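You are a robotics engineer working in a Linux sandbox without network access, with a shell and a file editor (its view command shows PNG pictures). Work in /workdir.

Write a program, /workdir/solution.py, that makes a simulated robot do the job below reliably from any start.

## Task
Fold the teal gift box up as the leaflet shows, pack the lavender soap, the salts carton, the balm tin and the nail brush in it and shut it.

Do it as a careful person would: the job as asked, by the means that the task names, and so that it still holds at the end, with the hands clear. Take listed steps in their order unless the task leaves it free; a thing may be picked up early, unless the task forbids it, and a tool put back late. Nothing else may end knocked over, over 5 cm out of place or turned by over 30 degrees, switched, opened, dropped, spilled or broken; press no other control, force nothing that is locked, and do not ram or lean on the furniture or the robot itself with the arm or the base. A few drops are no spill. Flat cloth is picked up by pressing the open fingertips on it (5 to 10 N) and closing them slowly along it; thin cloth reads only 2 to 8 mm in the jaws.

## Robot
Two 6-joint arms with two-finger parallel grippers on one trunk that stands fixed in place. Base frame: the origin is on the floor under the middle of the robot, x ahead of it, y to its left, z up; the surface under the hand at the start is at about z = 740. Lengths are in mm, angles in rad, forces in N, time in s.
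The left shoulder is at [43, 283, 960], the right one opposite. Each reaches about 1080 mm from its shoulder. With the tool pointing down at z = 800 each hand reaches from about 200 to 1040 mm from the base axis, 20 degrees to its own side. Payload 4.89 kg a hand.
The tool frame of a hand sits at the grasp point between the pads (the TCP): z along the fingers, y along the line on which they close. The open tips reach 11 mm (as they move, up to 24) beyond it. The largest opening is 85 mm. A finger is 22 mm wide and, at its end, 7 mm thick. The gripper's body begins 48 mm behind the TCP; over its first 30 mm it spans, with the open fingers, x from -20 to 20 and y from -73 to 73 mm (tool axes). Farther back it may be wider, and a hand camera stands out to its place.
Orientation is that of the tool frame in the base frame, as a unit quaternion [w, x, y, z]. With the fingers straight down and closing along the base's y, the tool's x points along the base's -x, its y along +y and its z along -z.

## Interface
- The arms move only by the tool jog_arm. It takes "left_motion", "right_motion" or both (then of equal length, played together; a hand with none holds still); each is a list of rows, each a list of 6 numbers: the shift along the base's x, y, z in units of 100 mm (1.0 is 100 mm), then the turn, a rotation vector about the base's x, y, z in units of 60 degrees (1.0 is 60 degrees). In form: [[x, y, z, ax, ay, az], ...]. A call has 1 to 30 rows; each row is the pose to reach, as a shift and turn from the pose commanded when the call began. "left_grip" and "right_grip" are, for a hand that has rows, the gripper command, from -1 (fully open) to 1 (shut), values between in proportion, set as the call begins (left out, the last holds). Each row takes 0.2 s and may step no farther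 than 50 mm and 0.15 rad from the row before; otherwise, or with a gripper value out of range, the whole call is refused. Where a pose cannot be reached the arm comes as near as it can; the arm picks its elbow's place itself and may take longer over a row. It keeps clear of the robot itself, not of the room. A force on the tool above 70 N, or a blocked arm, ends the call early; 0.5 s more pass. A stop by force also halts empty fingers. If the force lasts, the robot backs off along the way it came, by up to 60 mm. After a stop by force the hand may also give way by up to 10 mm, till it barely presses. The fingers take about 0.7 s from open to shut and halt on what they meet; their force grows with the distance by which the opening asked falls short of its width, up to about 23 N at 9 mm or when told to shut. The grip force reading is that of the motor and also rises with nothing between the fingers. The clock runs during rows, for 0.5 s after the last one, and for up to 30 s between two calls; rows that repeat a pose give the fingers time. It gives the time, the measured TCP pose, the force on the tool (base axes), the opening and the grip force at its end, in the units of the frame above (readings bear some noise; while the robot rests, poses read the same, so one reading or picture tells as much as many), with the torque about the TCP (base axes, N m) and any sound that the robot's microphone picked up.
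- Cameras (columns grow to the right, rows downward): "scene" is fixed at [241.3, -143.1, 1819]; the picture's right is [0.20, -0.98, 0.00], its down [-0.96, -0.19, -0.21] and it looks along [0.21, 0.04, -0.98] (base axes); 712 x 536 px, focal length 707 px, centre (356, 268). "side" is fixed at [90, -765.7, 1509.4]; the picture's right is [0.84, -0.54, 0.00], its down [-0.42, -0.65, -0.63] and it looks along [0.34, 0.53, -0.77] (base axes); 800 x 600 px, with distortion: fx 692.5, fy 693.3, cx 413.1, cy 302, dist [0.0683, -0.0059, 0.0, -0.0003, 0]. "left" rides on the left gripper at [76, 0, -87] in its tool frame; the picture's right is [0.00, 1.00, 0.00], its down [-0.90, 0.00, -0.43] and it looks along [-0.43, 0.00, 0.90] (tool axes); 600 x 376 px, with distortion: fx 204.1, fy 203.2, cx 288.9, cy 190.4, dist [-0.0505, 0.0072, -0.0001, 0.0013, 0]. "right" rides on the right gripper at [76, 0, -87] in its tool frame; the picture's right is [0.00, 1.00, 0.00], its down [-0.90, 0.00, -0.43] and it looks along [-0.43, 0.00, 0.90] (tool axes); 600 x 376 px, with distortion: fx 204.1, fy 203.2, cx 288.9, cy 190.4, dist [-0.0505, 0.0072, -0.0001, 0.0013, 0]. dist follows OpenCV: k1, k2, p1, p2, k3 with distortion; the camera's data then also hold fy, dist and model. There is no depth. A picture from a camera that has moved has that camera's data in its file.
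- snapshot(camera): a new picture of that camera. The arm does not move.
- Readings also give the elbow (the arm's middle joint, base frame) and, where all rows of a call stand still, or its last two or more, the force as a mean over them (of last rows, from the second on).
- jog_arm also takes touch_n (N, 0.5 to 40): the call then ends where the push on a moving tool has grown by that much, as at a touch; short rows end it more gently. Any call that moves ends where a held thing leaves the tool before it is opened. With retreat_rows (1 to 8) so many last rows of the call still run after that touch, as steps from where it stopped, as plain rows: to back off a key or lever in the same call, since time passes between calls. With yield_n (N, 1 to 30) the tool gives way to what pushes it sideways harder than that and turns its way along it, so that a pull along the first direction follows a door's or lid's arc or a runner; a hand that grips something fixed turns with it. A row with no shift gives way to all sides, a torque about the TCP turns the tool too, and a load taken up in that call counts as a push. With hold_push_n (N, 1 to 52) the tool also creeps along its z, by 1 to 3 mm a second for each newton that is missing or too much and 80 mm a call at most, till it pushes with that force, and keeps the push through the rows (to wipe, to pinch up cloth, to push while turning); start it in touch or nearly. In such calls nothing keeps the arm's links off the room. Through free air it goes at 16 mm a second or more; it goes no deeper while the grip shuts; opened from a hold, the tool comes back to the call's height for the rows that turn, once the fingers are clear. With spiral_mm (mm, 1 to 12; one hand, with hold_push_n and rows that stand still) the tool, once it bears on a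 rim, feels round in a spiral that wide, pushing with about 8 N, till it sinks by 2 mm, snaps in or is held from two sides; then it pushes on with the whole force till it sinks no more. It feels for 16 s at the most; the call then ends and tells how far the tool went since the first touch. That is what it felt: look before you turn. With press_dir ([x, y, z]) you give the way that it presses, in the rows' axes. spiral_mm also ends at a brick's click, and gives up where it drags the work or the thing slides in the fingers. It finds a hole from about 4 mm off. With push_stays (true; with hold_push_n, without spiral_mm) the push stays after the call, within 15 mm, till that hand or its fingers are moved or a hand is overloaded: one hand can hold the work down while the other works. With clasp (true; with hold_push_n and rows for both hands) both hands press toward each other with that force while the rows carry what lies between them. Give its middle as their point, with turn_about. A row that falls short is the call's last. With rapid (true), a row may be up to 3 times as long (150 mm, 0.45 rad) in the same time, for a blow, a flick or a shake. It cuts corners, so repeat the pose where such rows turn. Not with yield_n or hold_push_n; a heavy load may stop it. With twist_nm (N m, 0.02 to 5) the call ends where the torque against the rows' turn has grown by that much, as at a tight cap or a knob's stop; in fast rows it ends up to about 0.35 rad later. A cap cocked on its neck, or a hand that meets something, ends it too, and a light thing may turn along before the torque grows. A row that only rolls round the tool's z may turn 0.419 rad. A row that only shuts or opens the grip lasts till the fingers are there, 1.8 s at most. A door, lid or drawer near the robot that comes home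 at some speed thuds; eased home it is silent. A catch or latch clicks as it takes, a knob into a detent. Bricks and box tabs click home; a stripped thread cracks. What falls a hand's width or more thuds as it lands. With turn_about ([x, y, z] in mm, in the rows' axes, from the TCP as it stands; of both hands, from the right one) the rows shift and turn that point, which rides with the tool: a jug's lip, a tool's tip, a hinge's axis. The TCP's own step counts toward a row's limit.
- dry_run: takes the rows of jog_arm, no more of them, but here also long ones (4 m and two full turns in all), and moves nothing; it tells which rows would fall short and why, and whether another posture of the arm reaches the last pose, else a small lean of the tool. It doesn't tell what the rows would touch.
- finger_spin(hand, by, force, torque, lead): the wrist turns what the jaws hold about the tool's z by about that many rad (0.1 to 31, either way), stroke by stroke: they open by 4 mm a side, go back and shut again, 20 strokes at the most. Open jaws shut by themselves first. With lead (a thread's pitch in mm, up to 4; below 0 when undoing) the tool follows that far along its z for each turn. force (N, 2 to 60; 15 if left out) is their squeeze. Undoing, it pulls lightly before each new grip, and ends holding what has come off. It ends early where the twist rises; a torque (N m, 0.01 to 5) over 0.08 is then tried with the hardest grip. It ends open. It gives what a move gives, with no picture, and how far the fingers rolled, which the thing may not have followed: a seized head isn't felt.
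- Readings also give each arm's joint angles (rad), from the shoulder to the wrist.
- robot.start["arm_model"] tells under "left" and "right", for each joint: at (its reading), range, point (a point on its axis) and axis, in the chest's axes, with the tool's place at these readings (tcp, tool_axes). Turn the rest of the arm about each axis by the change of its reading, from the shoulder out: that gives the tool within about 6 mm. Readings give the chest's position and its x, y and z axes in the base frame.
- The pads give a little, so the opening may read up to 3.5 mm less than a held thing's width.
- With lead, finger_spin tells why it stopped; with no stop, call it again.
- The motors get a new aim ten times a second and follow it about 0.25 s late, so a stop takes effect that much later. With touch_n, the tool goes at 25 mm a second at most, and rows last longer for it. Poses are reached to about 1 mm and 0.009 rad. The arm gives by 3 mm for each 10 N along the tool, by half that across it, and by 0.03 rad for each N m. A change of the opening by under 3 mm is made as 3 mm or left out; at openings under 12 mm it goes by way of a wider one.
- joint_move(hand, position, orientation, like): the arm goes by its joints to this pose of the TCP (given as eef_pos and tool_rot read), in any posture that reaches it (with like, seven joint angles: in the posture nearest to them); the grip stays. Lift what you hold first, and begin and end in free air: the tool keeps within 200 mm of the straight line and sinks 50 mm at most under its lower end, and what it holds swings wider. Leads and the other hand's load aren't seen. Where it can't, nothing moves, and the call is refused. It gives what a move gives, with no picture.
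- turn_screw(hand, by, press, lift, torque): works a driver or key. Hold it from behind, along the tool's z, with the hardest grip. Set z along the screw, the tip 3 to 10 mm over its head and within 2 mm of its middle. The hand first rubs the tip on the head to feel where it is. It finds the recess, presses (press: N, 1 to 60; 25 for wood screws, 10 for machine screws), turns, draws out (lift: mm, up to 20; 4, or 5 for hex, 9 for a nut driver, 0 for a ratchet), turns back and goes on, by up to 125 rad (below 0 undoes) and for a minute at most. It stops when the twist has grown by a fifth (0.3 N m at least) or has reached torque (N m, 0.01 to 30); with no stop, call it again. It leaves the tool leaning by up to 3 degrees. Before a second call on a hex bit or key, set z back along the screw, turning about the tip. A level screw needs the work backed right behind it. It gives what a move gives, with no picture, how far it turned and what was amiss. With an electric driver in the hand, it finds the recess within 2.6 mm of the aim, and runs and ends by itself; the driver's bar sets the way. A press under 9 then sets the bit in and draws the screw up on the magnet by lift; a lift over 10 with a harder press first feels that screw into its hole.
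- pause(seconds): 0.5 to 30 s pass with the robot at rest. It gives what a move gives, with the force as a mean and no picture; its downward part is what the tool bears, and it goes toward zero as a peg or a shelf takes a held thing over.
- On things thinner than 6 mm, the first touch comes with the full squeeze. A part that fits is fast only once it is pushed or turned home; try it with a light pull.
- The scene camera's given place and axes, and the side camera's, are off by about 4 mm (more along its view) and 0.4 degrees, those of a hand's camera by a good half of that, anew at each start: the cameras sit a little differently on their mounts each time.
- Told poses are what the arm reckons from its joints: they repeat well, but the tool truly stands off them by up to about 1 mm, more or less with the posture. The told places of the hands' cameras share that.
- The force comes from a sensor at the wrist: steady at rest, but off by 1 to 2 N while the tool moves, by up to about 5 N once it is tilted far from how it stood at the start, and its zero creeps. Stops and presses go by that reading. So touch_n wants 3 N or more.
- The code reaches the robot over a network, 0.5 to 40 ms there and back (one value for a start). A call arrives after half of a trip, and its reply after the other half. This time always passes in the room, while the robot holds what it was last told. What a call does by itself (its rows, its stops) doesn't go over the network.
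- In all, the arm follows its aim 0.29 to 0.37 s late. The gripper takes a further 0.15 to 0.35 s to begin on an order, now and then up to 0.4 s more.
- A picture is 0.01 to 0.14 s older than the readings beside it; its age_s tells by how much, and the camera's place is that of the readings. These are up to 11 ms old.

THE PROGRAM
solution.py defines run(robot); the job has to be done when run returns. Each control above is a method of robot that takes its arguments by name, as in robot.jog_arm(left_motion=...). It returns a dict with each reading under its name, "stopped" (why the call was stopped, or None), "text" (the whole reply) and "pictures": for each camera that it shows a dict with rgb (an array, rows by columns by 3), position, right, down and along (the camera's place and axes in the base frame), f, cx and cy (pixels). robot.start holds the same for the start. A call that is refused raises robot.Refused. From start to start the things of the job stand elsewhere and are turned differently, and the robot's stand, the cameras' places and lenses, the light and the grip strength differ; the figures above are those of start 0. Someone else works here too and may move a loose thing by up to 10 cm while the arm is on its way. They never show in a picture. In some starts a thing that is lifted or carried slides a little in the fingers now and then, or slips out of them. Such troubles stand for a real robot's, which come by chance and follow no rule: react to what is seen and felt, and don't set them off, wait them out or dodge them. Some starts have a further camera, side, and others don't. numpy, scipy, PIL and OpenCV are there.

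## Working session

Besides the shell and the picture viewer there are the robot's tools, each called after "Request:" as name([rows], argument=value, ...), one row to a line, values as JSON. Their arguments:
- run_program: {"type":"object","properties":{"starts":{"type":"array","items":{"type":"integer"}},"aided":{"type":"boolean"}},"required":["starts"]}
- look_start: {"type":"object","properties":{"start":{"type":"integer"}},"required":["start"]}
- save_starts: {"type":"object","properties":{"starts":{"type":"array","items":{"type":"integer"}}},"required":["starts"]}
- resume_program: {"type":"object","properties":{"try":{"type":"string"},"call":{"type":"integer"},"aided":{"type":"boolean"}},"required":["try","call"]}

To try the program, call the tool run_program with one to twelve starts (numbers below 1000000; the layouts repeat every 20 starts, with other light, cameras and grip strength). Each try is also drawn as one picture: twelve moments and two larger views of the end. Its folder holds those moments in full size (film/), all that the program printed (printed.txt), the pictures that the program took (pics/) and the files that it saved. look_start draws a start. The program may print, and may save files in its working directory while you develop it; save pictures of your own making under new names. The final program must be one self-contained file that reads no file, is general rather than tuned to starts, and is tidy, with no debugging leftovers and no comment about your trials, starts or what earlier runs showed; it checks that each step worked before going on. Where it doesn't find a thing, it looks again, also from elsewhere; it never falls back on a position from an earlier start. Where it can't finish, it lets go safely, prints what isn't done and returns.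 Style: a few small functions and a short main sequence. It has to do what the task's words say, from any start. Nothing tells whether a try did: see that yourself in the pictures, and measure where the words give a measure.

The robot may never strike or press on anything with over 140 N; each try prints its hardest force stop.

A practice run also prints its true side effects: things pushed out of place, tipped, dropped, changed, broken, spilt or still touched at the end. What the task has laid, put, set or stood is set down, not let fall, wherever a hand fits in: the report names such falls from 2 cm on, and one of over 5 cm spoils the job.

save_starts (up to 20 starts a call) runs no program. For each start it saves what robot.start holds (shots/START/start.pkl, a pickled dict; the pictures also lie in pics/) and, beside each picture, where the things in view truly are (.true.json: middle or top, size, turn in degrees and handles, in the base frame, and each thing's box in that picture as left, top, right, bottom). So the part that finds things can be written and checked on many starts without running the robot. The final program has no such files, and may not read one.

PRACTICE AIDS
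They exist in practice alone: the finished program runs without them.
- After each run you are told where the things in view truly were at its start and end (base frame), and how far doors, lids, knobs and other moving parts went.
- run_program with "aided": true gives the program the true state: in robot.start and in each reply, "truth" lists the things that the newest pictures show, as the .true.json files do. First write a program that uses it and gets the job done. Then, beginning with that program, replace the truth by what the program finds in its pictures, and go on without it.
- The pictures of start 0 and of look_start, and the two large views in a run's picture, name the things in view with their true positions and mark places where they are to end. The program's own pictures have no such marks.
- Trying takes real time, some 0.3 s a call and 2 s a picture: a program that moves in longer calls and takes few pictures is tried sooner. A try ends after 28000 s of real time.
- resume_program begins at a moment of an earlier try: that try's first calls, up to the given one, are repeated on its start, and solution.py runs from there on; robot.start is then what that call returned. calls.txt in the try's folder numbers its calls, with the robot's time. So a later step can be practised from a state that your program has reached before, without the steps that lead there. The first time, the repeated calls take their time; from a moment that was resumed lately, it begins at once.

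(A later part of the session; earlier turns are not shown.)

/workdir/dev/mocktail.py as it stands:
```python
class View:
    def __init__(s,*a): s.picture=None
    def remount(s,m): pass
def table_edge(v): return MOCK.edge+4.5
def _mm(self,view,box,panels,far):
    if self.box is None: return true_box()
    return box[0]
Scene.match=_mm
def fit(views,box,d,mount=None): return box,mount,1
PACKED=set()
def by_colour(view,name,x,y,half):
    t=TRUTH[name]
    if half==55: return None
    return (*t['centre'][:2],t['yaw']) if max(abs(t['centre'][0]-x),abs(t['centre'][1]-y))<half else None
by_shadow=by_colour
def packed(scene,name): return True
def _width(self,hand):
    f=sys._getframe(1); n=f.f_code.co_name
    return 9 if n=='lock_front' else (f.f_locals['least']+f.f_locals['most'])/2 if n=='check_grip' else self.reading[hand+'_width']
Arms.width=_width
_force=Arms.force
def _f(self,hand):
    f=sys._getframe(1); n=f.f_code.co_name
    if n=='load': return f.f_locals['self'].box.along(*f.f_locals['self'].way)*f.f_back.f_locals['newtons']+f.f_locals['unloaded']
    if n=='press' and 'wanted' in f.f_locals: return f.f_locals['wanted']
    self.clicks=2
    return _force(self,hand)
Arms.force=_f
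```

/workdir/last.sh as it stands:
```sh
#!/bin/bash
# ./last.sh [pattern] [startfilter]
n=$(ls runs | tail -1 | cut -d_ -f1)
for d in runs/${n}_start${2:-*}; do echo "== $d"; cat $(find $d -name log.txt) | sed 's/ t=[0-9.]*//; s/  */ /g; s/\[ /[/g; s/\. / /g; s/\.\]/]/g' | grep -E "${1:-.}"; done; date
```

```bash
cd /workdir; cat src/e_move.py src/f_look.py
```

```text
# ---------------------------------------------------------------- moving

def reach(opening):
    """How far the fingertips stand beyond the TCP at this opening."""
    return np.sqrt(57.15 ** 2 - (opening / 2 - 4.9) ** 2) - 32.3


def tcp_of(pose):
    """A pose is the fingertips' x, y and z, the side that the camera is on, the lean to +x and +y, the opening."""
    x, y, z, side, lean_x, lean_y, opening = pose
    rot = turn(-lean_y, lean_x, 0) * turn(0, 0, side - 180) * turn(0, 180, 0)
    return np.array([x, y, z]) - rot.apply([0, 0, reach(opening)]), rot


class Arms:
    """Moves the hands through lists of poses and keeps the last readings."""

    def __init__(self, robot):
        self.robot, self.reading = robot, robot.start
        self.aim, self.pose = {}, {}
        self.clicks, self.carrying, self.busy = 0, False, "left"
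        for hand in HANDS:
            self.resync(hand, 180, self.width(hand))

    def width(self, hand):
        return self.reading[hand + "_width"]

    def force(self, hand):
        return np.array(self.reading[hand + "_wrist_force"], float)

    def height(self, hand):
        return self.pose[hand][2] - TABLE

    def check_grip(self, hand, least, most):
        if not least < self.width(hand) < most:
            raise Trouble(f"the fingers shut to {self.width(hand):.0f} mm")

    def resync(self, hand, side, opening):
        """Takes the measured pose as the commanded one."""
        at, rot = np.array(self.reading[hand + "_eef_pos"]), Rotation.from_quat(np.roll(self.reading[hand + "_tool_rot"], -1))
        up = -rot.apply([0, 0, 1])
        lean = np.degrees(up[:2] / np.sinc(np.arccos(min(up[2], 1)) / np.pi))
        camera = (turn(-lean[1], lean[0], 0).inv() * rot).apply([1, 0, 0])
        side += (np.degrees(np.arctan2(camera[1], camera[0])) - side + 180) % 360 - 180
        self.aim[hand], self.pose[hand] = (at, rot), np.array([*(at - up * reach(opening)), side, *lean, opening])

    def rows(self, paths, step):
        """Cuts the paths of one or both hands into the same number of rows."""
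        rows = {hand: [self.pose[hand]] for hand in paths}
        for i in range(max(map(len, paths.values()))):
            legs = {hand: (rows[hand][-1], path[min(i, len(path) - 1)]) for hand, path in paths.items()}
            count = max(max(np.linalg.norm((b - a)[:3]) / step, np.linalg.norm((b - a)[3:6]) / 7.8, 1)
                        + (np.linalg.norm((b - a)[:3]) > 25) * abs(b - a)[6] / 100 for a, b in legs.values())
            for hand, (a, b) in legs.items():
                rows[hand] += list(np.linspace(a, b, int(np.ceil(count)) + 1)[1:])
        return {hand: poses[1:] for hand, poses in rows.items()}

    def jog(self, rows, opening, touch):
        """One call of jog_arm. Returns why it ended early, if it did."""
        call = {"touch_n": touch} if touch else {}
        for hand, poses in rows.items():
            at, rot = self.aim[hand]
            tcps = [tcp_of(pose) for pose in poses]
            call[hand + "_motion"] = [[*((p - at) / 100), *((r * rot.inv()).as_rotvec() * 3 / np.pi)] for p, r in tcps]
            call[hand + "_grip"] = max(-1.0, 1 - 2 * opening[hand] / 85)
        self.take(self.robot.jog_arm(**call))
        for hand, poses in rows.items():
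            self.aim[hand], self.pose[hand], self.busy = tcp_of(poses[-1]), poses[-1], hand
        return self.reading["stopped"] or ("out of reach" if "out of reach" in self.reading["text"] else None)

    def go(self, step=40, touch=None, jolts=3, **paths):
        """Moves along the given poses, `step` mm a row. Returns True if a touch of `touch` N ended the move."""
        rows = self.rows({hand: np.atleast_2d(path) for hand, path in paths.items()}, step)
        opening = {hand: poses[-1][6] for hand, poses in rows.items()}
        for first in range(0, min(map(len, rows.values())), 30):
            stop = self.jog({hand: poses[first:first + 30] for hand, poses in rows.items()}, opening, touch)
            if not stop:
                continue
            meant = dict(self.pose)
            for hand in HANDS:
                self.resync(hand, meant[hand][3], meant[hand][6])
            touched = "as much as was asked" in stop
            # Card that snaps down jolts the hand that holds it, and card that springs free counts as a lost thing.
            jolt = re.search(r"limit at 7[0-5] N", stop) or "left the tool" in stop and not self.carrying
            if not (touched or jolt and jolts):
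                raise Trouble(stop)
            for hand in HANDS:
                if hand not in rows and np.linalg.norm((meant[hand] - self.pose[hand])[:3]) > 2:
                    self.go(3.5, None, jolts - 1, **{hand: meant[hand]})
            row = re.search(r"row (\d+)", stop)
            done = first + (int(row.group(1)) - 1 if row else 0)
            return touched or self.go(step, touch, jolts - 1, **{hand: poses[min(done, len(poses) - 1):] for hand, poses in rows.items()})
        return False

    def take(self, reading):
        self.reading = reading
        self.clicks += sum(line.count("click") for line in reading["text"].split("\n") if line.startswith("heard"))

    def wait(self, seconds):
        self.take(self.robot.pause(seconds=seconds))

    def shifted(self, hand, shift, opening=0):
        """The hand's commanded pose, shifted along the base's axes and opened further."""
        return self.pose[hand] + np.r_[shift, 0, 0, 0, opening]

    def raised(self, hand, height):
        """The hand's commanded pose, at least this high over the table."""
        return self.shifted(hand, [0, 0, max(0, height - self.height(hand))])

    def let_go(self):
        """Sets down what is carried, and takes the hands off the card: the one that holds it down last."""
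        carried, self.carrying = self.carrying, False
        for hand in sorted(HANDS, key=lambda hand: hand != self.busy):
            if self.width(hand) > self.pose[hand][6] + 1.5:
                if carried:
                    self.go(touch=4, **{hand: self.shifted(hand, [0, 0, 7 - self.height(hand)])})
                self.go(**{hand: [self.shifted(hand, [0, 0, 0], 18)] * 5})
            self.go(15, **{hand: self.raised(hand, 110)})


# ---------------------------------------------------------------- looking

LOOKOUT = 225  # the fingertips' height for a look at the whole box
POSE_DOUBTS = {"x": 30, "y": 30, "yaw": 10}


def slant(x, y, side):
    """The left hand's lean over (x, y): close to its shoulder the wrist has to stand farther out than the fingers."""
    return -25.0 * (np.hypot(x - 60, y - 420) < 305) * np.array([cos(side), sin(side)])


class Scene:
    """What the left hand's camera has shown: the table's edge, the box, and how the camera sits on its mount."""

    def __init__(self, arms):
        self.arms, self.mount, self.box = arms, np.zeros(6), None
        arms.go(**{hand: arms.raised(hand, 335) for hand in HANDS})  # over the leaflets
        arms.go(left=[380, 30, TABLE + 335, 180, 0, 0, 0], right=[420, -520, TABLE + 335, 270, 0, 0, 0])
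        wide = self.snap(380, 30, 260)
        self.edge = table_edge(wide)
        flat = Box(self.edge + 160, -100, 0, dict.fromkeys(PANELS, 0.0))
        box = self.search([flat], (), wide)
        views = [self.over(box, 180), self.over(box, 0)]
        self.box, self.mount, _ = fit(views, box, POSE_DOUBTS, self.mount)
        self.view = views[0]
        for view in (wide, *views):
            view.remount(self.mount)
        self.edge = table_edge(wide)

    def snap(self, x, y, height, side=180):
        """A picture taken with the shut fingers pointing at (x, y)."""
        lean = slant(x, y, side)
        pose = [*((x, y) + height * sin(lean)), TABLE + height, side, *lean, 0]
        self.arms.go(left=[self.arms.raised("left", height), pose, pose])
        return View(self.arms.robot.snapshot(camera="left")["pictures"]["left"], self.mount)

    def over(self, box, side=180):
        """A picture of the box from above, with the right hand out of the way."""
        x, y = box.x - 41 * cos(side), box.y - 50
        self.arms.go(left=[self.arms.raised("left", LOOKOUT), [x, y + 60, TABLE + LOOKOUT, self.arms.pose["left"][3], 0, 0, 0]],
                     right=[self.arms.raised("right", LOOKOUT), [max(box.x, 420), y - 270, TABLE + LOOKOUT, 270, 0, 0, 0]])
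        return self.snap(x, y, LOOKOUT, side)

    def match(self, view, guesses, panels, far):
        """The box as the picture shows it, up to `far` mm from a guess and with these panels moved; or None."""
        def merit(box):
            return view.overlap(box) - 2 * sum(abs(box[name] - guesses[0][name]) for name in panels)

        shifts, turns = np.linspace(-far, far, 31), np.linspace(-far, far, 21) / 6
        moves = [("y", shifts), ("x", shifts), ("yaw", turns)] * (2 if far > 60 else 1)
        bends = [(name, np.arange(-30, 31, 5)) for name in panels]
        box = max((scan(view, guess, moves + bends) for guess in guesses), key=merit)
        box, _, share = fit([view], box, {**POSE_DOUBTS, **dict.fromkeys(panels, 10)})
        return box if share > 0.6 else None

    def search(self, guesses, panels, view):
        """Looks for the box in this picture, then from other places over the table."""
        for y in (None, -130, -280, 30):
            view = view if y is None else self.snap(self.edge + 230, y, 260)
            found = self.match(view, guesses, panels, 45) or self.match(view, guesses, panels, 200)
            if found:
                self.view = view
                return found
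        raise Trouble("the box was not seen")

    def look(self, expected):
        """Finds the box anew after a step: as expected, as it was before, or with the panels sprung back."""
        hoped, panels = self.box.but(expected), [name for name in expected if name in PANELS]
        sprung = hoped.but({name: 0.6 * hoped[name] for name in panels})
        side = 0 if "near" in "".join(panels) else 180  # from across the box, or upright panels show only their edge
        self.box = self.search([hoped, self.box, sprung] if panels else [hoped], panels, self.over(hoped, side))

    def in_box(self, name):
        """Where the last picture shows this thing in the box, or None."""
        seen = by_colour(self.view, name, self.box.x, self.box.y, 55)
        return seen if seen and np.abs(self.box.inward(*seen[:2])).max() < 80 else None

    def find(self, name):
        """The middle and heading of a thing on the table: looks from on high, then from right above it."""
        spot = by_shadow if name == "nail brush" else by_colour
        for y in (130, 300, 0, 430):
            for x in (self.edge + 100, self.edge + 210):
                seen = spot(self.snap(x + 76, y, 260), name, x + 30, y, 150)
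                seen = seen and spot(self.snap(seen[0] + 30, seen[1], 130), name, *seen[:2], 45)
                if seen:
                    return seen
        raise Trouble(f"the {name} was not seen")
```

```bash
cd /workdir; cat src/g_fold.py src/h_pack.py src/i_main.py
```

```text
# ---------------------------------------------------------------- folding

def press(arms, box, hand, pose, newtons, towards=(0, 0), **other):
    """Sets a fingertip on the card at this pose and presses. The other hand goes to its given pose on the way."""
    def at(up):
        return pose + [0, 0, up, 0, 0, 0, 0]

    arms.go(**{hand: at(75)}, **other)
    arms.go(**{hand: at(5)})
    wanted = arms.force(hand) + box.along(-towards[0], -towards[1], newtons)
    arms.go(3.5, **{hand: at(-newtons / 3)})
    for _ in range(3):
        missing = wanted - arms.force(hand)
        if np.abs(missing).max() < max(2.5, newtons / 10):
            return
        arms.go(**{hand: arms.shifted(hand, -np.clip(missing, -15, 15) / [2.8, 2.8, 3.2])})
    if missing[2] > newtons / 2:
        raise Trouble("the finger found nothing to press on")


def hold(arms, box, hand, x, y, newtons, towards=(0, 0), lean_x=0, **other):
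    """Holds the flat card down at (x, y), leaning away from the other hand."""
    side, lean_y = (90, 20) if hand == "left" else (270, -20)
    press(arms, box, hand, box.pose(x, y, 6.5, side, lean_x, lean_y), newtons, towards, **other)


def slide(scene, x, y):
    """Slides the open box under a fingertip of each hand until it lies square at (x, y)."""
    arms = scene.arms

    def tips(boxes, z):
        left = 20 if scene.box["front wall"] > 2 else 150
        return {"left": [box.pose(0, left, z, 150, 0, 8) for box in boxes],
                "right": [box.pose(20, -230, z + 1.5, 240, 10, 0) for box in boxes]}

    for _ in range(4):
        box = scene.box
        if abs(box.x - x) < 8 and abs(box.y - y) < 12 and abs(box.yaw) < 5:
            return
        way = [Box(*place, box.angles) for place in np.linspace((box.x, box.y, box.yaw), (x, y, 0), 7)]
        arms.go(**tips([box], 80))
        arms.go(**tips([box], 13))
        arms.go(5, **tips([box], -1))
        arms.go(12, **tips(way[1:], -1))
        scene.look({"x": x, "y": y, "yaw": 0})
    raise Trouble("the box did not slide into place")


class Flap:
    """The paths of a fingertip round a panel that is to be turned up from the table."""

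    def __init__(self, arms, box, name, hand, place, length, side, lean=(0, 0)):
        self.arms, self.box, self.hand = arms, box, hand
        self.place, self.way = np.array(place), np.array(PANELS[name][2])
        self.length, self.side, self.lean = length, side, np.array(lean)
        self.half = 11  # half the fingertip's thickness along the panel

    def at(self, out, z, lean=0, opening=0):
        """The fingertip's inner face `out` from the crease."""
        place = self.place + self.way * (out + self.half + opening / 2)
        return self.box.pose(*place, z, self.side, *(self.lean * lean), opening)

    def edge(self, angle, inset, below, lean=0, opening=0):
        """The fingertip at the free edge of the panel at this angle."""
        radius = self.length - inset
        return self.at(radius * cos(angle) + 1.5 * sin(angle), radius * sin(angle) - below, lean, opening)

    def face(self, angle):
        """The fingertip on the outer face of the panel at this angle."""
        radius = self.length - 11
        return self.at(radius * cos(angle) + 1.5 * sin(angle), 3.5 + radius * sin(angle) - 1.5 * cos(angle), 1)

    def go(self, poses, step=40):
        self.arms.go(step, **{self.hand: poses})

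    def prise(self, newtons, angle, below, bend=0):
        """Pushes on the free edge and lifts it by friction, then lets it drop. Tells whether it came along."""
        def load():
            return (self.arms.force(self.hand) - unloaded) @ self.box.along(*self.way)

        self.go(self.at(self.length + 7, 8))
        unloaded, inset = self.arms.force(self.hand), newtons / 2.4 if below > 0 else 2
        self.go([self.at(self.length + 7, -below), self.edge(0, inset, below)], 5)
        for _ in range(4):
            missing = newtons - load()
            if abs(missing) < 1.8:
                break
            inset += missing / 2.5
            self.go([self.edge(0, inset, below)] * 2, 5)
        angles = np.linspace(0, angle, int(angle * self.length / 160))[1:]
        way = [self.edge(a, inset + bend * a / angle, max(below - 0.5, 0)) for a in angles]
        self.go(way + way[-1:] * 3)
        came = load() > 1.2
        self.go([self.edge(angle * share, -8, 0) for share in (1, 0.7, 0.4)], 15)
        return came


FLAPS = {  # hand, its place on the crease, the panel's length, camera's side, lean; bend; the holding finger's x, y, lean
    "far side": (("left", (81.5, 35), 51.1, 180, (0, 18)), 165, (0, -25, 0)),
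    "near side": (("left", (-81.5, 35), 51.1, 0, (0, 18)), 165, (0, -25, 0)),
    "near wing": (("left", (-77, -195), 42.5, 0, (0, 18)), 165, (35, -240, 8)),
    "lid flap": (("right", (10, -285.5), 42.5, 270, (5, -15)), 144, (0, -190, 0)),  # left a little short, it locks the lid
    "far wing": (("right", (77, -225), 42.5, 180, (0, -18)), 165, (0, -165, 0)),
}


def other(hand):
    return HANDS[1 - HANDS.index(hand)]


def fold_flap(scene, name):
    """Prises a panel off the table and bends it so far over that it springs back to upright."""
    arms, box = scene.arms, scene.box
    spec, bend, (x, y, lean_x) = FLAPS[name]
    flap = Flap(arms, box, name, *spec)
    hold(arms, box, other(flap.hand), x, y, 40, 7 * flap.way, lean_x, **{flap.hand: flap.at(flap.length + 7, 80, 0.5)})
    flap.go(flap.at(flap.length + 7, 80))
    if box[name] < 15 and not any(flap.prise(newtons, 33, 3) for newtons in (18, 18, 21, 15)):
        raise Trouble("its edge did not lift")
    flap.go(flap.at(flap.length + 6, 1.5), 15)
    flap.go([flap.edge(a, 4, 8) for a in (14, 20, 26, 32, 39, 46)] + [flap.edge(a, 3, 9, (a - 46) / 34) for a in (56, 68, 80)], 10)
    flap.go([flap.face(a) for a in np.linspace(90, bend, 8)], 10)
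    arms.wait(5)
    flap.go([flap.face(a) for a in np.linspace(bend, 90, 5)] + [flap.at(25, flap.length - 9, 1), flap.at(25, 80, 1)], 20)


EARS = {  # the hand that turns it; the holding finger's x, y and lean
    "far back ear": ("right", (-30, 60, 0)),
    "far front ear": ("left", (0, -160, 0)),
    "near front ear": ("left", (45, -215, 10)),
    "near back ear": ("left", (45, -215, 10)),
}


def fold_ear(scene, name):
    """Pinches an ear and turns it in about its upright crease."""
    arms, box = scene.arms, scene.box
    hand, (x, y, lean_x) = EARS[name]
    sx, sy = 1 if "far" in name else -1, 1 if "front" in name else -1

    def at(angle, z=36, opening=0):
        return box.pose(sx * (81.5 - 40 * sin(angle)), sy * (78.3 + 40 * cos(angle)), z, 180 - sx * sy * (90 - angle), 0, 0, opening)

    start, opening = (-10, 60) if box[name] < 20 else (50, 84)
    hold(arms, box, other(hand), x, y, 24, lean_x=lean_x, **{hand: at(start, 80, opening)})
    arms.go(15, **{hand: at(start, 36, opening)})
    arms.go(**{hand: [at(start + 10)] * 6})
    arms.check_grip(hand, 1.5, 10)
    arms.go(**{hand: [at(a) for a in np.linspace(start + 10, 154, 22)[1:]]})
    arms.check_grip(hand, 1.5, 7)
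    arms.wait(5)
    arms.go(**{hand: [at(a) for a in np.linspace(154, 90, 10)[1:]]})
    arms.go(**{hand: [at(90, 36, 26)] * 4 + [at(90, 80, 26)]})


def lift_front(scene, name):
    """Lifts the front wall in two goes: the first curls its edge off the table, the second gets under that."""
    arms, box = scene.arms, scene.box
    flap = Flap(arms, box, name, "left", (0, 81.5), 107.5, 90)
    hold(arms, box, "right", 0, -38, 32, (0, 3), left=flap.at(80, 80))
    flap.go([flap.at(80, 12), flap.at(120, 12)], 15)  # nudges aside whatever lies close to the edge
    flap.prise(12, 30, 3, 3.5)
    flap.prise(10, 60, -1, 1.5)


def lock_front(scene, name):
    """Stands the front wall up, wraps the inner wall over the ears and presses its tabs home."""
    arms, box = scene.arms, scene.box
    flap = Flap(arms, box, "front wall", "left", (0, 81.5), 107.5, 180)
    flap.half = 7

    def astride(y, z, opening):
        return box.pose(0, y, z, 180, 0, 0, opening)

    hold(arms, box, "right", 0, -38, 28, (0, 3), left=flap.at(122, 100, opening=56))
    flap.go(flap.at(115, 26, opening=56), 20)
    if box["front wall"] < 45:
        flap.go([flap.edge(a, 3, 13, opening=56) for a in (24, 29, 35, 42, 50, 58, 66, 74, 82, 90)], 10)
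    else:
        flap.go([flap.at(out, z, opening=56) for out, z in ((50, 26), (3, 40), (3, 91))], 10)
    flap.go([flap.at(1.5 * cos(a) - 44 * sin(a), 52.8 + 44 * cos(a) + 1.5 * sin(a), opening=56) for a in range(10, 91, 10)], 6)
    for a, r in ((0, 38), (20, 40), (40, 42), (57, 44)):
        flap.go(astride(102.9 - r * cos(a) - 1.5 * sin(a), 52.8 - r * sin(a) + 1.5 * cos(a), 56), 6)
    flap.go([astride(78.2, 12, 42)] * 4, 4)
    for outward in (0, 2, 4, 4):
        flap.go([astride(78.2 + outward, 10.5, 0)] * 6, 4)
        if arms.width("left") < 12.5:
            break
        flap.go([astride(78.2, 10, 36)] * 4, 4)
    arms.check_grip("left", 7.5, 12.5)
    arms.wait(4)
    flap.go([astride(78.2, 12, 24)] * 4 + [astride(78.2, 75, 24)])
    flap.go([astride(77, 75, 0)] * 4 + [astride(77, 60, 0)])
    for z in (51, 47, 44):
        flap.go(astride(77, z, 0), 2)
        if arms.clicks >= 2:
            break
    flap.go(astride(77, 90, 0))
    if not arms.clicks:
        raise Trouble("its tabs did not click home")


def raise_back(scene, name):
    """Takes the lid by its far wing and stands the back wall up. It springs half way back."""
    arms, box = scene.arms, scene.box

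    def at(angle, opening=0, up=20):
        return box.pose(75, -81.5 - 140 * cos(angle) + up * sin(angle), 1.5 + 140 * sin(angle) + up * cos(angle), 90, -5, angle - 48, opening)

    start = box[name]
    hold(arms, box, "left", -35, 25, 25, lean_x=-8, right=box.pose(75, -260, 110 + 2 * start, 180, 0, -30))
    arms.go(right=[at(start, 50, 70), at(start, 50)])
    arms.go(right=[at(start)] * 6)
    arms.check_grip("right", 1.5, 8)
    arms.go(right=[at(a) for a in np.linspace(start, 90, 24)[1:]])
    arms.wait(5)
    arms.go(right=[at(a) for a in np.linspace(90, 60, 8)[1:]])
    arms.go(right=[at(60, 20)] * 5 + [at(60, 20, 65)])
    arms.go(right=arms.raised("right", 240))


# ---------------------------------------------------------------- packing and shutting

def packed(scene, name):
    """Whether the thing lies in the box, clear of where the lid's wings and flap come down."""
    seen = scene.in_box(name)
    if not seen:
        return False
    length, width, _ = THINGS[name][0]
    c, s = (1, 0) if length == width else np.abs([cos(seen[2] - scene.box.yaw), sin(seen[2] - scene.box.yaw)])
    x, y = scene.box.inward(*seen[:2])
    return abs(x) + (c * length + s * width) / 2 < 74 and y + (s * length + c * width) / 2 < 66


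def pack(scene, name):
    """Takes a thing across its width and sets it down at its place in the box."""
    arms, box = scene.arms, scene.box
    (length, width, _), (to_x, to_y, to_side) = THINGS[name]
    inside = scene.in_box(name)
    x, y, heading = inside or scene.find(name)
    side = (to_side if inside else 180) if length == width else (heading - 70) % 180 + 70
    lean = slant(x, y, side)
    play = 10 if inside else 20

    def at(z, opening):
        return [x, y, TABLE + z, side, *lean, opening]

    def to(z, opening, y=to_y):
        return box.pose(to_x, y, z, to_side, *(-np.hypot(*lean) * np.array([cos(to_side), sin(to_side)])), opening)

    arms.go(left=[at(max(arms.height("left"), 110), width + play), at(45, width + play)], step=25)
    if arms.go(left=at(10 if inside else 7, width + play), touch=6) and arms.height("left") > 13:
        raise Trouble("a finger came down on it")
    arms.go(left=[at(arms.height("left"), width - 6)] * 6)
    arms.check_grip("left", width - 3, width + 3)
    arms.carrying = True
    if box.inward(x, y)[1] > 170:  # low over the table, as far as the front wall
        arms.go(25, left=[at(40, width - 6), to(40, width - 6, 170), to(78, width - 6, 135), to(78, width - 6)])
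    else:
        arms.go(25, left=[at(78, width - 6), to(78, width - 6)])
    arms.check_grip("left", width - 3, width + 3)
    arms.go(15, left=to(48, width - 6))
    arms.go(left=to(9.5, width - 6), touch=4)
    arms.carrying = False
    arms.go(25, left=[to(arms.height("left"), width + 6)] * 5 + [to(110, width + 6)])


def shut(scene, name):
    """Brings the lid over with one finger, tucks its flap in with the other and presses it down."""
    arms, box = scene.arms, scene.box
    opening = 62

    def finger(y, z, lean):
        """The rear finger's inner tip at (y, z)."""
        return box.pose(22, y + opening / 2 * cos(lean), z + 2.8 - opening / 2 * sin(lean), 180, 15, lean, opening)

    def behind(angle):
        """Behind the lid's end, with the back wall at this angle."""
        return finger(-74.7 - 204 * cos(angle) - 1.5 * sin(angle), 204 * sin(angle) - 17.3, -20)

    def on_lid(angle, out, lean):
        """On the lid, `out` from its crease, with the lid this far down from upright."""
        return finger(-81.5 + out * sin(angle) - 1.5 * cos(angle), 52.7 + out * cos(angle) + 1.5 * sin(angle), lean)

    def sweep(poses):
        if arms.go(right=poses, touch=14):
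            raise Trouble("the lid caught on something")

    def tuck(out):
        """Draws the flap in and lowers it. Tells whether it went in behind the front wall."""
        sweep([on_lid(60, out + 25, -4), on_lid(60, out, -4)])
        free = arms.force("right")[2]
        sweep([on_lid(a, out, a - 64) for a in np.linspace(60, 73, 5)[1:]])
        caught = arms.go(right=on_lid(78, out, 14), touch=7)
        return not caught and arms.force("right")[2] - free < 5

    start = min(box["back wall"], 60)
    ready = behind(start) + np.r_[box.along(0, -12), 0, 0, 0, 0]
    press(arms, box, "left", box.pose(-38, 80, 58.5, 180, -24, 28), 16, right=box.pose(25, -260, 240, 180, 15, -20, opening))
    arms.go(right=[ready + [0, 0, 80, 0, 0, 0, 0], ready])
    sweep([behind(a) for a in np.linspace(start, 70, 9)] + [finger(-83 - 181 * cos(a), 1.5 + 181 * sin(a), -20) for a in (75, 80, 85, 90)])
    sweep([on_lid(a, 128, max(-20, a - 64)) for a in np.linspace(0, 60, 14)[1:]])
    if not any(tuck(out) for out in (87, 80, 73)):
        raise Trouble("the flap did not go in behind the front wall")
    sweep([on_lid(78, 120, 10), on_lid(78, 120, -15)])
    arms.go(right=[on_lid(a, 120, -15) for a in np.linspace(78, 92.5, 8)[1:]], touch=14)
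    arms.wait(6)
    arms.go(2, right=arms.shifted("right", [0, 0, 14]))
    arms.go(right=arms.raised("right", 150))


# ---------------------------------------------------------------- the job

def steps(edge):
    """The leaflet's steps: what to do, to what, where the box must lie for it, and the angles that result.
    The places leave table under the fingers, room to the leaflets, and both arms within their reach."""
    inner = edge + 161
    outer = np.clip(440, inner, edge + 204)
    walls, lid = -230, -135
    return [
        (fold_flap, "far side", (inner, walls), {"far side": 89, "far front ear": -30, "far back ear": -30}),
        (fold_flap, "near side", (inner, walls), {"near side": 89, "near front ear": -30, "near back ear": -30}),
        (fold_ear, "far back ear", (inner, walls), {"far back ear": 90}),
        (fold_ear, "far front ear", (inner, walls), {"far front ear": 90}),
        (fold_ear, "near front ear", (outer, walls), {"near front ear": 90}),
        (fold_ear, "near back ear", (outer, walls), {"near back ear": 90}),
        (lift_front, "front wall", (outer, walls), {"front wall": 22, "wall top": 5, "inner wall": 3}),
        (lock_front, "inner wall", (outer, walls), {"front wall": 90, "wall top": 81, "inner wall": 99}),
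        (fold_flap, "near wing", (outer, -85), {"near wing": 92}),
        (fold_flap, "lid flap", (inner, lid), {"lid flap": 78}),
        (fold_flap, "far wing", (inner, lid), {"far wing": 92}),
        (raise_back, "back wall", None, {"back wall": 37}),
        *[(pack, name, None, {}) for name in THINGS],
        (shut, "lid", None, {"back wall": 90, "lid": 90}),
    ]


def worked(scene, action, name, angles):
    """Whether the last picture shows the step done."""
    box = scene.box
    if action is pack:
        return packed(scene, name)
    if action is lift_front:
        return 51 * sin(box[name]) + 56 * sin(box[name] + box["wall top"] + box["inner wall"]) > 30
    first = next(iter(angles))
    return box[first] > angles[first] - 20 and (action is not shut or box["back wall"] + box["lid"] > 172)


def do(scene, action, name, place, angles):
    """Does a step, looks at the outcome, and does it again if need be."""
    for _ in range(6):
        trouble, sound = "the picture does not show it in place", True
        try:
            if place:
                slide(scene, *place)
            action(scene, name)
        except Trouble as error:
            # A thing may lie well in the box for all that, but one that fell there is set down anew.
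            trouble, sound = error, action is pack and not scene.arms.carrying
            scene.arms.let_go()
        scene.look(angles)
        if sound and worked(scene, action, name, angles):
            return
        print(f"The {name} is not done yet: {trouble}.")
    raise Trouble(f"the {name} did not work out")


def run(robot):
    arms, todo = Arms(robot), steps(0)
    try:
        scene = Scene(arms)
        todo = steps(scene.edge)
        while todo:
            do(scene, *todo[0])
            todo.pop(0)
        print("The box is folded, packed and shut.")
    except (Trouble, robot.Refused) as error:
        print(f"Stopped: {error}. Not done: {', '.join(step[1] for step in todo)}.")
        with suppress(Trouble, robot.Refused):
            arms.let_go()
```

```bash
cd /workdir; cat dev/tail.py dev/x1.py; ls dev runs | head -150; cat dev/mock.py
```

```text
# ================= DEBUG TAIL (not part of the final program) =================
import sys, time, pickle
np.set_printoptions(precision=1, suppress=True, linewidth=200)
LOG = open('log.txt', 'a')
def log(*a):
    LOG.write(' '.join(map(str, a)) + '\n'); LOG.flush()
TRUTH = {}; FRESH = []; SHOWN = {}; DATA = []; G = {}
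TN = {n: 'teal gift box ' + n.replace('far ', 'left ').replace('near ', 'right ').replace(' wing', ' lid wing') for n in PANELS}
SH = {n: {'back wall': 'bw', 'front wall': 'fw', 'wall top': 'top', 'inner wall': 'iw', 'lid': 'lid', 'lid flap': 'flap', 'far wing': 'Fwg', 'near wing': 'Nwg'}.get(n) or n[0].upper() + ''.join(w[0] for w in n.split()[1:]) for n in PANELS}
class Spy:
    def __init__(s, robot):
        s._r = robot; s.start = robot.start; s.n = 0; s.Refused = robot.Refused; s.note(robot.start)
    def note(s, rep):
        for t in rep.get('truth') or []: TRUTH[t['name']] = t
        FRESH[:] = [t['name'] for t in rep.get('truth') or []]
        ex = [l[:130] for l in rep.get('text', '').split('\n') if l and not l.startswith(('left_', 'right_', 'left joints', 'right joints', 'chest', 'clock', 'stops so', 'taken'))]
        if ex and s.n: log('   !#%d' % s.n, ex)
        return rep
    def __getattr__(s, name):
        def call(**kw):
            s.n += 1
            return s.note(getattr(s._r, name)(**kw))
        return call
def true_box():
    t = TRUTH.get('teal gift box')
    return t and Box(*t['centre'][:2], t['yaw'] % 360 - 180, {n: TRUTH.get(TN[n], {}).get('now', 0) for n in PANELS})
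_go = Arms.go
def go(self, step=40, touch=None, jolts=3, **paths):
    try: return _go(self, step, touch, jolts, **paths)
    finally:
        f = sys._getframe(1)
        while f.f_code.co_name in ('go', 'sweep'): f = f.f_back
        box = getattr(G.get('scene'), 'box', None)
        if box and f.f_code.co_name not in ('snap', 'over'):
            o = f"  [{f.f_code.co_name}:{f.f_lineno}] #{self.robot.n}"
            for h in HANDS:
                if h in paths or self.height(h) < 62:
                    r = Rotation.from_quat(np.roll(self.reading[h + '_tool_rot'], -1)); p = self.reading[h + '_eef_pos'] + r.apply([0, 0, reach(self.width(h))])
                    F = turn(0, 0, -box.yaw).apply(self.force(h)).round() + 0
                    o += f" {h[0]}:" + ("%.0f,%.0f,%.0f " % (*box.inward(*p[:2]) + .01, p[2] - TABLE) if h in paths else '') + "F%.0f,%.0f,%.0f" % tuple(F)
                    if self.width(h) > .5 and h in paths: o += f" w{self.width(h):.0f}"
            t = true_box()
            if t and 'MOCK' not in globals():
                d = box.inward(t.x, t.y); a = t.yaw - box.yaw
                if np.abs(d).max() > 2 or abs(a) > 1.2: o += f" box({d[0]:.0f},{d[1]:.0f},{a:.0f})"
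                for n in PANELS:
                    if TN[n] in FRESH and abs(t[n] - SHOWN.get(n, 0)) >= 1.5: o += f" {SH[n]}={t[n]:.0f}"; SHOWN[n] = t[n]
            log(o)
Arms.go = go
_init, _match, _snap, _find, _inbox, _fit, _do = Scene.__init__, Scene.match, Scene.snap, Scene.find, Scene.in_box, fit, do
def init(self, arms):
    G['scene'] = self; _init(self, arms); t = true_box()
    log('EDGE', round(self.edge), 'mount', self.mount, 'box', np.array([self.box.x, self.box.y, self.box.yaw]), t and np.array([t.x, t.y, t.yaw]))
def fit(*a):
    r = _fit(*a); G['share'] = r[2]; return r
def match(self, view, guesses, panels, far):
    b = _match(self, view, guesses, panels, far); t = true_box(); box = guesses[0]
    DATA.append(dict(kind='match', n=self.arms.robot.n, picture=view.picture, mount=self.mount, box=(box.x, box.y, box.yaw, box.angles), panels=panels, truth=t and (t.x, t.y, t.yaw, t.angles), things={n: TRUTH.get(n) for n in THINGS}))
    o = f"LOOK #{self.arms.robot.n} t={self.arms.reading['clock']} share {G['share']:.2f} far {far}"
    if b:
        o += " at %.0f,%.0f,%.0f" % (b.x - self.edge, b.y, b.yaw)
        if t: o += " err %.1f,%.1f,%.1f" % (b.x - t.x, b.y - t.y, b.yaw - t.yaw)
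        for n in PANELS:
            if n in panels or t and TN[n] in FRESH and abs(b[n] - t[n]) > 6: o += f" {SH[n]}={b[n]:.0f}" + (f"/{t[n]:.0f}" + '?' * (TN[n] not in FRESH) if t else '')
    log(o); return b
def seen(kind, f):
    def wrapped(self, name):
        r = f(self, name); t = TRUTH.get(name)
        log(kind, name, r and np.array([*self.box.inward(*r[:2]), r[2] % 180]), 'err', r and t and np.array([r[0] - t['centre'][0], r[1] - t['centre'][1], (r[2] - t['yaw'] + 90) % 180 - 90]), t and ('true', self.box.inward(*t['centre'][:2]), t['centre'][2] - TABLE, t['tilt']))
        return r
    return wrapped
def do(scene, action, name, *a):
    log('STEP', name, f"#{scene.arms.robot.n}"); _do(scene, action, name, *a)
def print(*a): log('SAY', *a); sys.stdout.write(' '.join(map(str, a)) + '\n')
Scene.__init__, Scene.match, Scene.find, Scene.in_box = init, match, seen('FIND', _find), seen('INBOX', _inbox)
if 'MOCK' in globals(): exec(open('/workdir/dev/mocktail.py').read())
_run = run
def run(robot):
    try: _run(Spy(robot))
    finally: pickle.dump(DATA, open('data.pkl', 'wb'))

# experiment: three flap bends, and the lid watched afterwards
_run2 = run
def run(robot):
    bend = (136, 142, 148)[int(robot.start['left_eef_pos'][0] * 10) % 3]
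    FLAPS['lid flap'] = (FLAPS['lid flap'][0], bend, FLAPS['lid flap'][2]); log('BEND', bend)
    _run2(robot)
    if 'MOCK' in globals(): return
    sp = Spy(robot); o = 'WATCH'
    for dt in (0.5, 10, 30, 30, 30):
        sp.pause(seconds=dt); sp.snapshot(camera='left'); t = true_box()
        o += " | " + ' '.join(f"{SH[n]}={t[n]:.1f}" for n in ('back wall', 'lid', 'lid flap') if TN[n] in FRESH)
    log(o)
dev:
core.py
data.py
dbg.py
e1.py
e2.py
e3.py
e4.py
e5.py
e6.py
e7.py
e8.py
e9.py
fold.py
geo.py
lib0.py
mock.py
mocktail.py
search.py
t1.py
t10.py
t11.py
t12.py
t13.py
t2.py
t3.py
t4.py
t5.py
t6.py
t7.py
t8.py
t9.py
tail.py
x1.py

runs:
002_start0
003_start5
004_start12
004_start18
004_start5
005_start18
006_start18
007_start18
008_start0
008_start12
009_start0
009_start12
010_start0
011_start12
011_start5
011_start7
012_start0
012_start12
012_start5
012_start7
013_start0
013_start12
013_start5
013_start7
014_start0
014_start10
014_start12
014_start7
015_start0
015_start10
015_start12
015_start7
016_start0
016_start1
016_start14
016_start18
016_start19
016_start4
016_start7
016_start8
017_start0
017_start10
017_start12
017_start7
018_start0
018_start10
018_start13
018_start16
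018_start17
018_start18
018_start4
018_start7
019_start20
019_start21
019_start22
019_start25
019_start27
019_start29
019_start31
019_start33
019_start36
019_start38
020_start40
020_start41
020_start42
020_start47
020_start49
020_start55
020_start57
021_start12
021_start3
021_start40
021_start41
021_start42
021_start47
021_start49
021_start55
021_start57
021_start8
022_start10
022_start11
022_start13
022_start14
022_start16
022_start18
022_start19
022_start4
022_start49
022_start5
022_start55
022_start6
"""Kinematic stand-in: python3 dev/mock.py START [file]; reports reach, joint limits, clearances."""
import sys,pickle,json,os,runpy,copy,numpy as np
from scipy.spatial.transform import Rotation as Ro
sys.path.insert(0,os.path.dirname(__file__)); from geo import truth
EDGE={0:305,1:205,2:355,3:305,4:255,5:355,6:205,7:255,8:305,9:255,10:205,11:255,12:205,13:205,14:255,15:205,16:255,17:205,18:355,19:255}
IDX=[0,1,3,4,5,6]
class Arm:
    def __init__(s,m):
        s.at=np.array(m['at'])[IDX]; s.rng=np.array(m['range'])[IDX]
        s.pt=np.array(m['point'])[IDX]+[0,0,960]; s.ax=np.array(m['axis'])[IDX]; s.ax/=np.linalg.norm(s.ax,axis=1)[:,None]
        s.tcp=np.array(m['tcp'])+[0,0,960]; s.R=Ro.from_matrix(np.array(m['tool_axes']).T).as_matrix(); s.q=s.at.copy()
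    def fk(s,q):
        R=np.eye(3);t=np.zeros(3);P=[];A=[]
        for p,a,d in zip(s.pt,s.ax,q-s.at):
            P.append(R@p+t);A.append(R@a)
            Ri=Ro.from_rotvec(a*d).as_matrix(); t=R@(p-Ri@p)+t; R=R@Ri
        return R@s.tcp+t,R@s.R,np.array(P),np.array(A)
    def ik(s,p,R):
        q=s.q.copy()
        for i in range(30):
            x,Rx,P,A=s.fk(q); e=np.r_[p-x,300*Ro.from_matrix(R@Rx.T).as_rotvec()]
            if np.linalg.norm(e)<.05:break
            J=np.vstack([np.cross(A,x-P).T,300*A.T]); q=np.clip(q+np.linalg.solve(J.T@J+25*np.eye(6),J.T@e),*s.rng.T)
        s.q=q; return np.linalg.norm(e)
    def balls(s,w):
        x,R,P,A=s.fk(s.q); B=[];N=[]
        def cap(n,a,b,r):
            k=int(np.linalg.norm(b-a)/(r*.6))+2
            for u in np.linspace(0,1,k): B.append([*(a+(b-a)*u),r]);N.append(n)
        T=lambda *v:x+R@np.array(v,float)
        W=T(0,0,-242); w1=P[4]; ax=(P[3]-w1)/np.linalg.norm(P[3]-w1)
        cap('upper',P[1],P[2]-ax*131,54); cap('elbow',P[2]-ax*160,P[2]+ax*10,58); cap('fore',P[2],P[3],42)
        cap('w1',P[3]+ax*15,w1,42); cap('w2',w1+(w1-W)*.2,W,42); cap('w3',T(0,0,-260),T(0,0,-110),42)
        cap('cam',T(76,0,-100),T(76,0,-100),29); cap('mount',T(30,0,-130),T(70,0,-115),12)
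        e=np.sqrt(57.15**2-(w/2-4.9)**2)-32.3; o=48+w/85*8
        cap('body',T(0,-o,-66),T(0,o,-66),20); cap('body',T(0,-25,-90),T(0,25,-90),28)
        for g in(-1,1):
            cap('link',T(0,g*o,-60),T(0,g*(w/2+12),e-42),14); cap('finger',T(0,g*(w/2+4),e-40),T(0,g*(w/2+3),e-8),9)
        return np.array(B),N
def STEP():
    f=sys._getframe(1)
    while f:
        if f.f_code.co_name=='do': return f.f_locals['name']
        f=f.f_back
    return 'init'
class Refused(Exception):pass
class Mock:
    Refused=Refused
    def __init__(s,n):
        s.start=pickle.load(open(f'/workdir/shots/{n}/start.pkl','rb')); s.T=truth(n); s.start['truth']=list(s.T.values()); s.edge=EDGE[n]
        s.a={h:Arm(s.start['arm_model'][h]) for h in('left','right')}; s.rd={k:v for k,v in s.start.items() if k not in('pictures','arm_model')}
        s.cmd={h:(np.array(s.rd[h+'_eef_pos']),Ro.from_quat(np.roll(s.rd[h+'_tool_rot'],-1))) for h in s.a}; s.n=0; s.warn=float(os.environ.get('WARN',15)); s.agg={}
    def room(s,B,N):
        e=s.edge; p=B[:,:3]; r=B[:,3]; out={}
        def seg(a,b):
            a=np.array(a,float);d=np.array(b)-a;q=p[:,[0,2]]-a;u=np.clip(q@d/(d@d),0,1);return np.linalg.norm(q-u[:,None]*d,axis=1)
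        out['boat']=np.minimum(seg((e+545,740),(e+405,1005)),seg((e+340,740),(e+405,1005)))-r; out['gift']=seg((e+335,740),(e+470,1005))-r
        arm=np.array([n in('upper',) for n in N]); fin=np.array([n in('finger','link') for n in N])
        out['trunk']=np.where(arm,999,np.hypot(np.maximum(p[:,0]-162,0),np.maximum(p[:,2]-797,0))-r)
        out['table']=np.where(fin,999,p[:,2]-740-r)
        return {k:(v.min(),N[v.argmin()]) for k,v in out.items()}
    def jog_arm(s,**k):
        s.n+=1; H=[h for h in s.a if h+'_motion' in k]; n=len(k[H[0]+'_motion']); assert 1<=n<=30 and all(len(k[h+'_motion'])==n for h in H)
        json.dumps(k); worst={}; c0=dict(s.cmd)
        for h in H:
            if h+'_grip' in k: assert -1<=k[h+'_grip']<=1; s.rd[h+'_width']=round(42.5*(1-k[h+'_grip']),1)
        for i in range(n):
            for h in H:
                r=np.array(k[h+'_motion'][i]); p=c0[h][0]+r[:3]*100; R=Ro.from_rotvec(r[3:]*np.pi/3)*c0[h][1]
                assert np.linalg.norm(p-s.cmd[h][0])<=50,('step',s.n,i,p-s.cmd[h][0]); assert (R*s.cmd[h][1].inv()).magnitude()<=.15,('turn',s.n,i)
                s.cmd[h]=(p,R); q0=s.a[h].q.copy(); err=s.a[h].ik(p,R.as_matrix())
                if err>1: worst[h+' UNREACHED']=(-err,str(p.round())); s.a[h].q=q0
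                if abs(np.sin(s.a[h].q[4]))<.3: worst[h+' wrist singular']=(0,str(s.a[h].q.round(2)))
            b={h:s.a[h].balls(s.rd[h+'_width']) for h in s.a}; (L,NL),(Rr,NR)=b['left'],b['right']
            D=np.linalg.norm(L[:,None,:3]-Rr[None,:,:3],axis=2)-L[:,None,3]-Rr[None,:,3]; u,v=np.unravel_index(D.argmin(),D.shape)
            cand={'arms':(D.min(),NL[u]+'/'+NR[v])}
            for h in H: cand.update({h[0]+'-'+kk:vv for kk,vv in s.room(*b[h]).items()})
            for kk,vv in cand.items():
                if vv[0]<worst.get(kk,(s.warn,))[0]: worst[kk]=vv
        if worst:
            f=sys._getframe(1); st=[]
            while f:
                if f.f_code.co_filename.endswith(FILE) and f.f_code.co_name not in('go','call','attempt','jog','run','do','init','wrapped','sweep'): st.append(f'{f.f_code.co_name}:{f.f_lineno}')
                f=f.f_back
            st=[x for x in st if not x.startswith('<')]
            for kk,v in worst.items():
                key=(STEP(),kk)
                if v[0]<s.agg.get(key,(1e9,))[0]: s.agg[key]=(v[0],v[1],st[0],s.n)
        for h in s.a:
            s.rd[h+'_eef_pos']=list(s.cmd[h][0]); s.rd[h+'_tool_rot']=list(np.roll(s.cmd[h][1].as_quat(),1))
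            w=s.rd[h+'_width']; z=(s.cmd[h][0]+s.cmd[h][1].apply([0,0,np.sqrt(57.15**2-(w/2-4.9)**2)-32.3]))[2]
            s.rd[h+'_wrist_force']=[0,0,max(0,(745-z)*3.)]
        s.rd['clock']=round(s.rd['clock']+.5+.2*n,1); s.rd['text']=''; s.rd['truth']=list(s.T.values())
        return copy.deepcopy(s.rd)
    def pause(s,seconds): s.rd['clock']+=seconds; return copy.deepcopy(s.rd)
    def snapshot(s,camera): s.n+=1; return {'pictures':{camera:s.start['pictures'][camera]},'text':'','stopped':None,'truth':list(s.T.values())}
if __name__=='__main__':
    FILE=sys.argv[2] if len(sys.argv)>2 else 'solution.py'
    os.makedirs('/tmp/mock',exist_ok=True); path=os.path.abspath(FILE); os.chdir('/tmp/mock')
    for n in sys.argv[1].split(','):
        m=Mock(int(n)); runpy.run_path(path,init_globals={'MOCK':m})['run'](m); print('--- start',n,'edge',m.edge,'calls',m.n,'time',m.rd['clock'])
        for (top,kk),v in list(m.agg.items())[:25]: print(f'  {top} {v[2]} #{v[3]} {kk} {v[0]:.0f} {v[1]}')
```

```bash
cd /workdir; for s in 4 18; do ./last.sh . $s | awk '/STEP lid$|STEP lid /{c++} c>=1' | awk '/STEP lid flap/{p=0} /STEP lid( [^f]|$)/{p=1} p' | head -48 | cut -c1-230; done
```

```text
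STEP lid #304
 [press:504] #305 l:-39,80,134 F1,2,-1 r:25,-260,240 F-1,0,0 w62
 [press:505] #306 l:-38,80,64 F0,2,-1
 [press:507] #307 l:-38,80,58 F-1,3,9
 [press:512] #308 l:-38,80,58 F-1,3,13
 [shut:796] #309 l:F1,2,12 r:22,-222,119 F-1,0,0 w62
 [shut:797] #310 l:F1,2,12 r:21,-54,196 F-1,-1,0 w62 lid=6
 !#311 ["stopped in row 13 (right hand): the force on the tool changed by as much as was asked; the commanded pose now lies on the row's li"]
 [shut:798] #312 l:-38,80,56 F1,5,7 box(3,-1,2) lid=56 flap=74
 [shut:798] #312 l:F1,5,7 r:22,57,129 F0,-1,2 w62 box(3,-1,2)
 [let_go:405] #313 l:-39,81,109 F-3,6,-4 box(6,-4,7) flap=50
 [let_go:405] #314 r:24,55,131 F4,-5,4 w63 box(6,-4,7)
LOOK #317 share 0.45 far 45
LOOK #317 share 0.71 far 200 at 198,-210,13 err 25.2,-105.8,-0.6 bw=54/42 lid=55/25 flap=76/65
SAY The lid is not done yet: the lid caught on something.
 [press:504] #318 l:-39,80,134 F1,2,-1 r:25,-260,241 F-1,0,0 w62 box(0,109,1) bw=42 lid=25 flap=65
 [press:505] #319 l:-38,79,64 F0,2,-1 box(0,109,1)
 [press:507] #320 l:-38,80,53 F1,1,-1 box(0,109,1)
 [press:512] #321 l:-38,79,50 F1,2,-1 box(0,109,1)
 [press:512] #322 l:-38,79,45 F1,3,-1 box(0,109,1)
 [press:512] #323 l:-38,80,39 F1,2,-1 box(0,109,1)
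 [let_go:405] #324 l:-38,80,111 F0,2,-1 box(0,109,1)
 [let_go:405] #325 r:25,-261,240 F0,0,0 w62 box(0,109,1)
LOOK #328 share 0.66 far 45 at 194,-193,14 err 21.4,-88.7,-0.3 bw=53/42 lid=48/25 flap=76/65
SAY The lid is not done yet: the finger found nothing to press on.
 [press:504] #329 l:-38,79,135 F1,1,-1 r:25,-260,240 F-1,0,0 w62 box(0,91,0)
 [press:505] #330 l:-38,80,64 F1,2,0 box(0,91,0)
 [press:507] #331 l:-38,80,53 F1,2,-1 box(0,91,0)
 [press:512] #332 l:-38,80,50 F1,2,-1 box(0,91,0)
 [press:512] #333 l:-38,80,44 F1,2,-1 box(0,91,0)
 [press:512] #334 l:-38,80,40 F1,2,-1 box(0,91,0)
 [let_go:405] #335 l:-38,80,111 F0,2,-1 box(0,91,0)
 [let_go:405] #336 r:25,-260,240 F0,0,0 w62 box(0,91,0)
LOOK #339 share 0.76 far 45 at 196,-203,13 err 23.4,-98.8,-0.8 bw=45/42 lid=61/25 flap=76/65
SAY The lid is not done yet: the finger found nothing to press on.
 [press:504] #340 l:-39,80,135 F1,1,-1 r:24,-260,240 F0,0,0 w62 box(-0,102,1)
 [press:505] #341 l:-38,80,64 F0,2,-1 box(-0,102,1)
 [press:507] #342 l:-38,80,53 F1,2,-1 box(-0,102,1)
 [press:512] #343 l:-38,80,49 F0,2,-1 box(-0,102,1)
 [press:512] #344 l:-38,80,44 F0,2,-1 box(-0,102,1)
 [press:512] #345 l:-38,80,40 F1,2,-1 box(-0,102,1)
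 [let_go:405] #346 l:-38,80,111 F0,2,-1 box(-0,102,1)
 [let_go:405] #347 r:25,-261,240 F-1,0,0 w62 box(-0,102,1)
LOOK #350 share 0.77 far 45 at 196,-201,14 err 23.8,-97.2,-0.0 bw=58/42 lid=46/25 flap=76/65
SAY The lid is not done yet: the finger found nothing to press on.
 [press:504] #351 l:-38,80,134 F1,1,-2 r:24,-260,240 F-1,0,0 w62 box(0,100,0)
 [press:505] #352 l:-38,80,63 F1,2,0 box(0,100,0)
 [press:507] #353 l:-38,80,54 F1,2,0 box(0,100,0)
STEP lid #309
 [press:504] #310 l:-38,81,134 F-2,0,3 r:25,-260,240 F1,0,1 w62
 [press:505] #311 l:-39,81,63 F-1,0,3
 [press:507] #312 l:-38,81,57 F-2,1,12
 [press:512] #313 l:-38,81,57 F-2,2,16
 [press:512] #314 l:-38,81,57 F-2,2,19
 [shut:796] #315 l:F-2,2,19 r:23,-219,121 F1,0,1 w62
 [shut:797] #316 l:F-2,2,18 r:22,-54,196 F1,0,0 w62 lid=6
 [shut:798] #317 l:F-2,2,19 r:22,60,124 F1,-1,0 w62 lid=59
 [tuck:787] #318 l:F-2,2,19 r:22,24,103 F2,2,1 w63 lid=67 flap=99
 [tuck:789] #319 l:F-2,2,19 r:23,32,78 F2,2,1 w63 lid=77 flap=104
 [tuck:790] #320 l:F-2,2,18 r:22,34,67 F0,1,1 w63 lid=82
 [shut:801] #321 l:F-2,2,19 r:23,66,90 F1,0,1 w62 lid=80 flap=95
 [shut:802] #322 l:F-2,2,19 r:22,68,60 F0,1,4 w62 lid=93 flap=87
 [shut:804] #324 l:F-2,2,19 r:22,68,74 F1,0,0 w62
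 [shut:805] #325 l:F-2,2,19 r:22,68,150 F1,0,0 w62
LOOK #328 share 0.98 far 45 at 164,-127,-1 err -0.4,-0.6,0.0 bw=88/88 lid=90/93 flap=74/86
SAY The box is folded, packed and shut.
WATCH | bw=87.6 lid=93.4 flap=86.4 | bw=87.6 lid=93.4 flap=86.4 | bw=87.6 lid=93.4 flap=86.4 | bw=87.6 lid=93.4 flap=86.4 | bw=87.6 lid=93.4 flap=86.4
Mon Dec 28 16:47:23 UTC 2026
```

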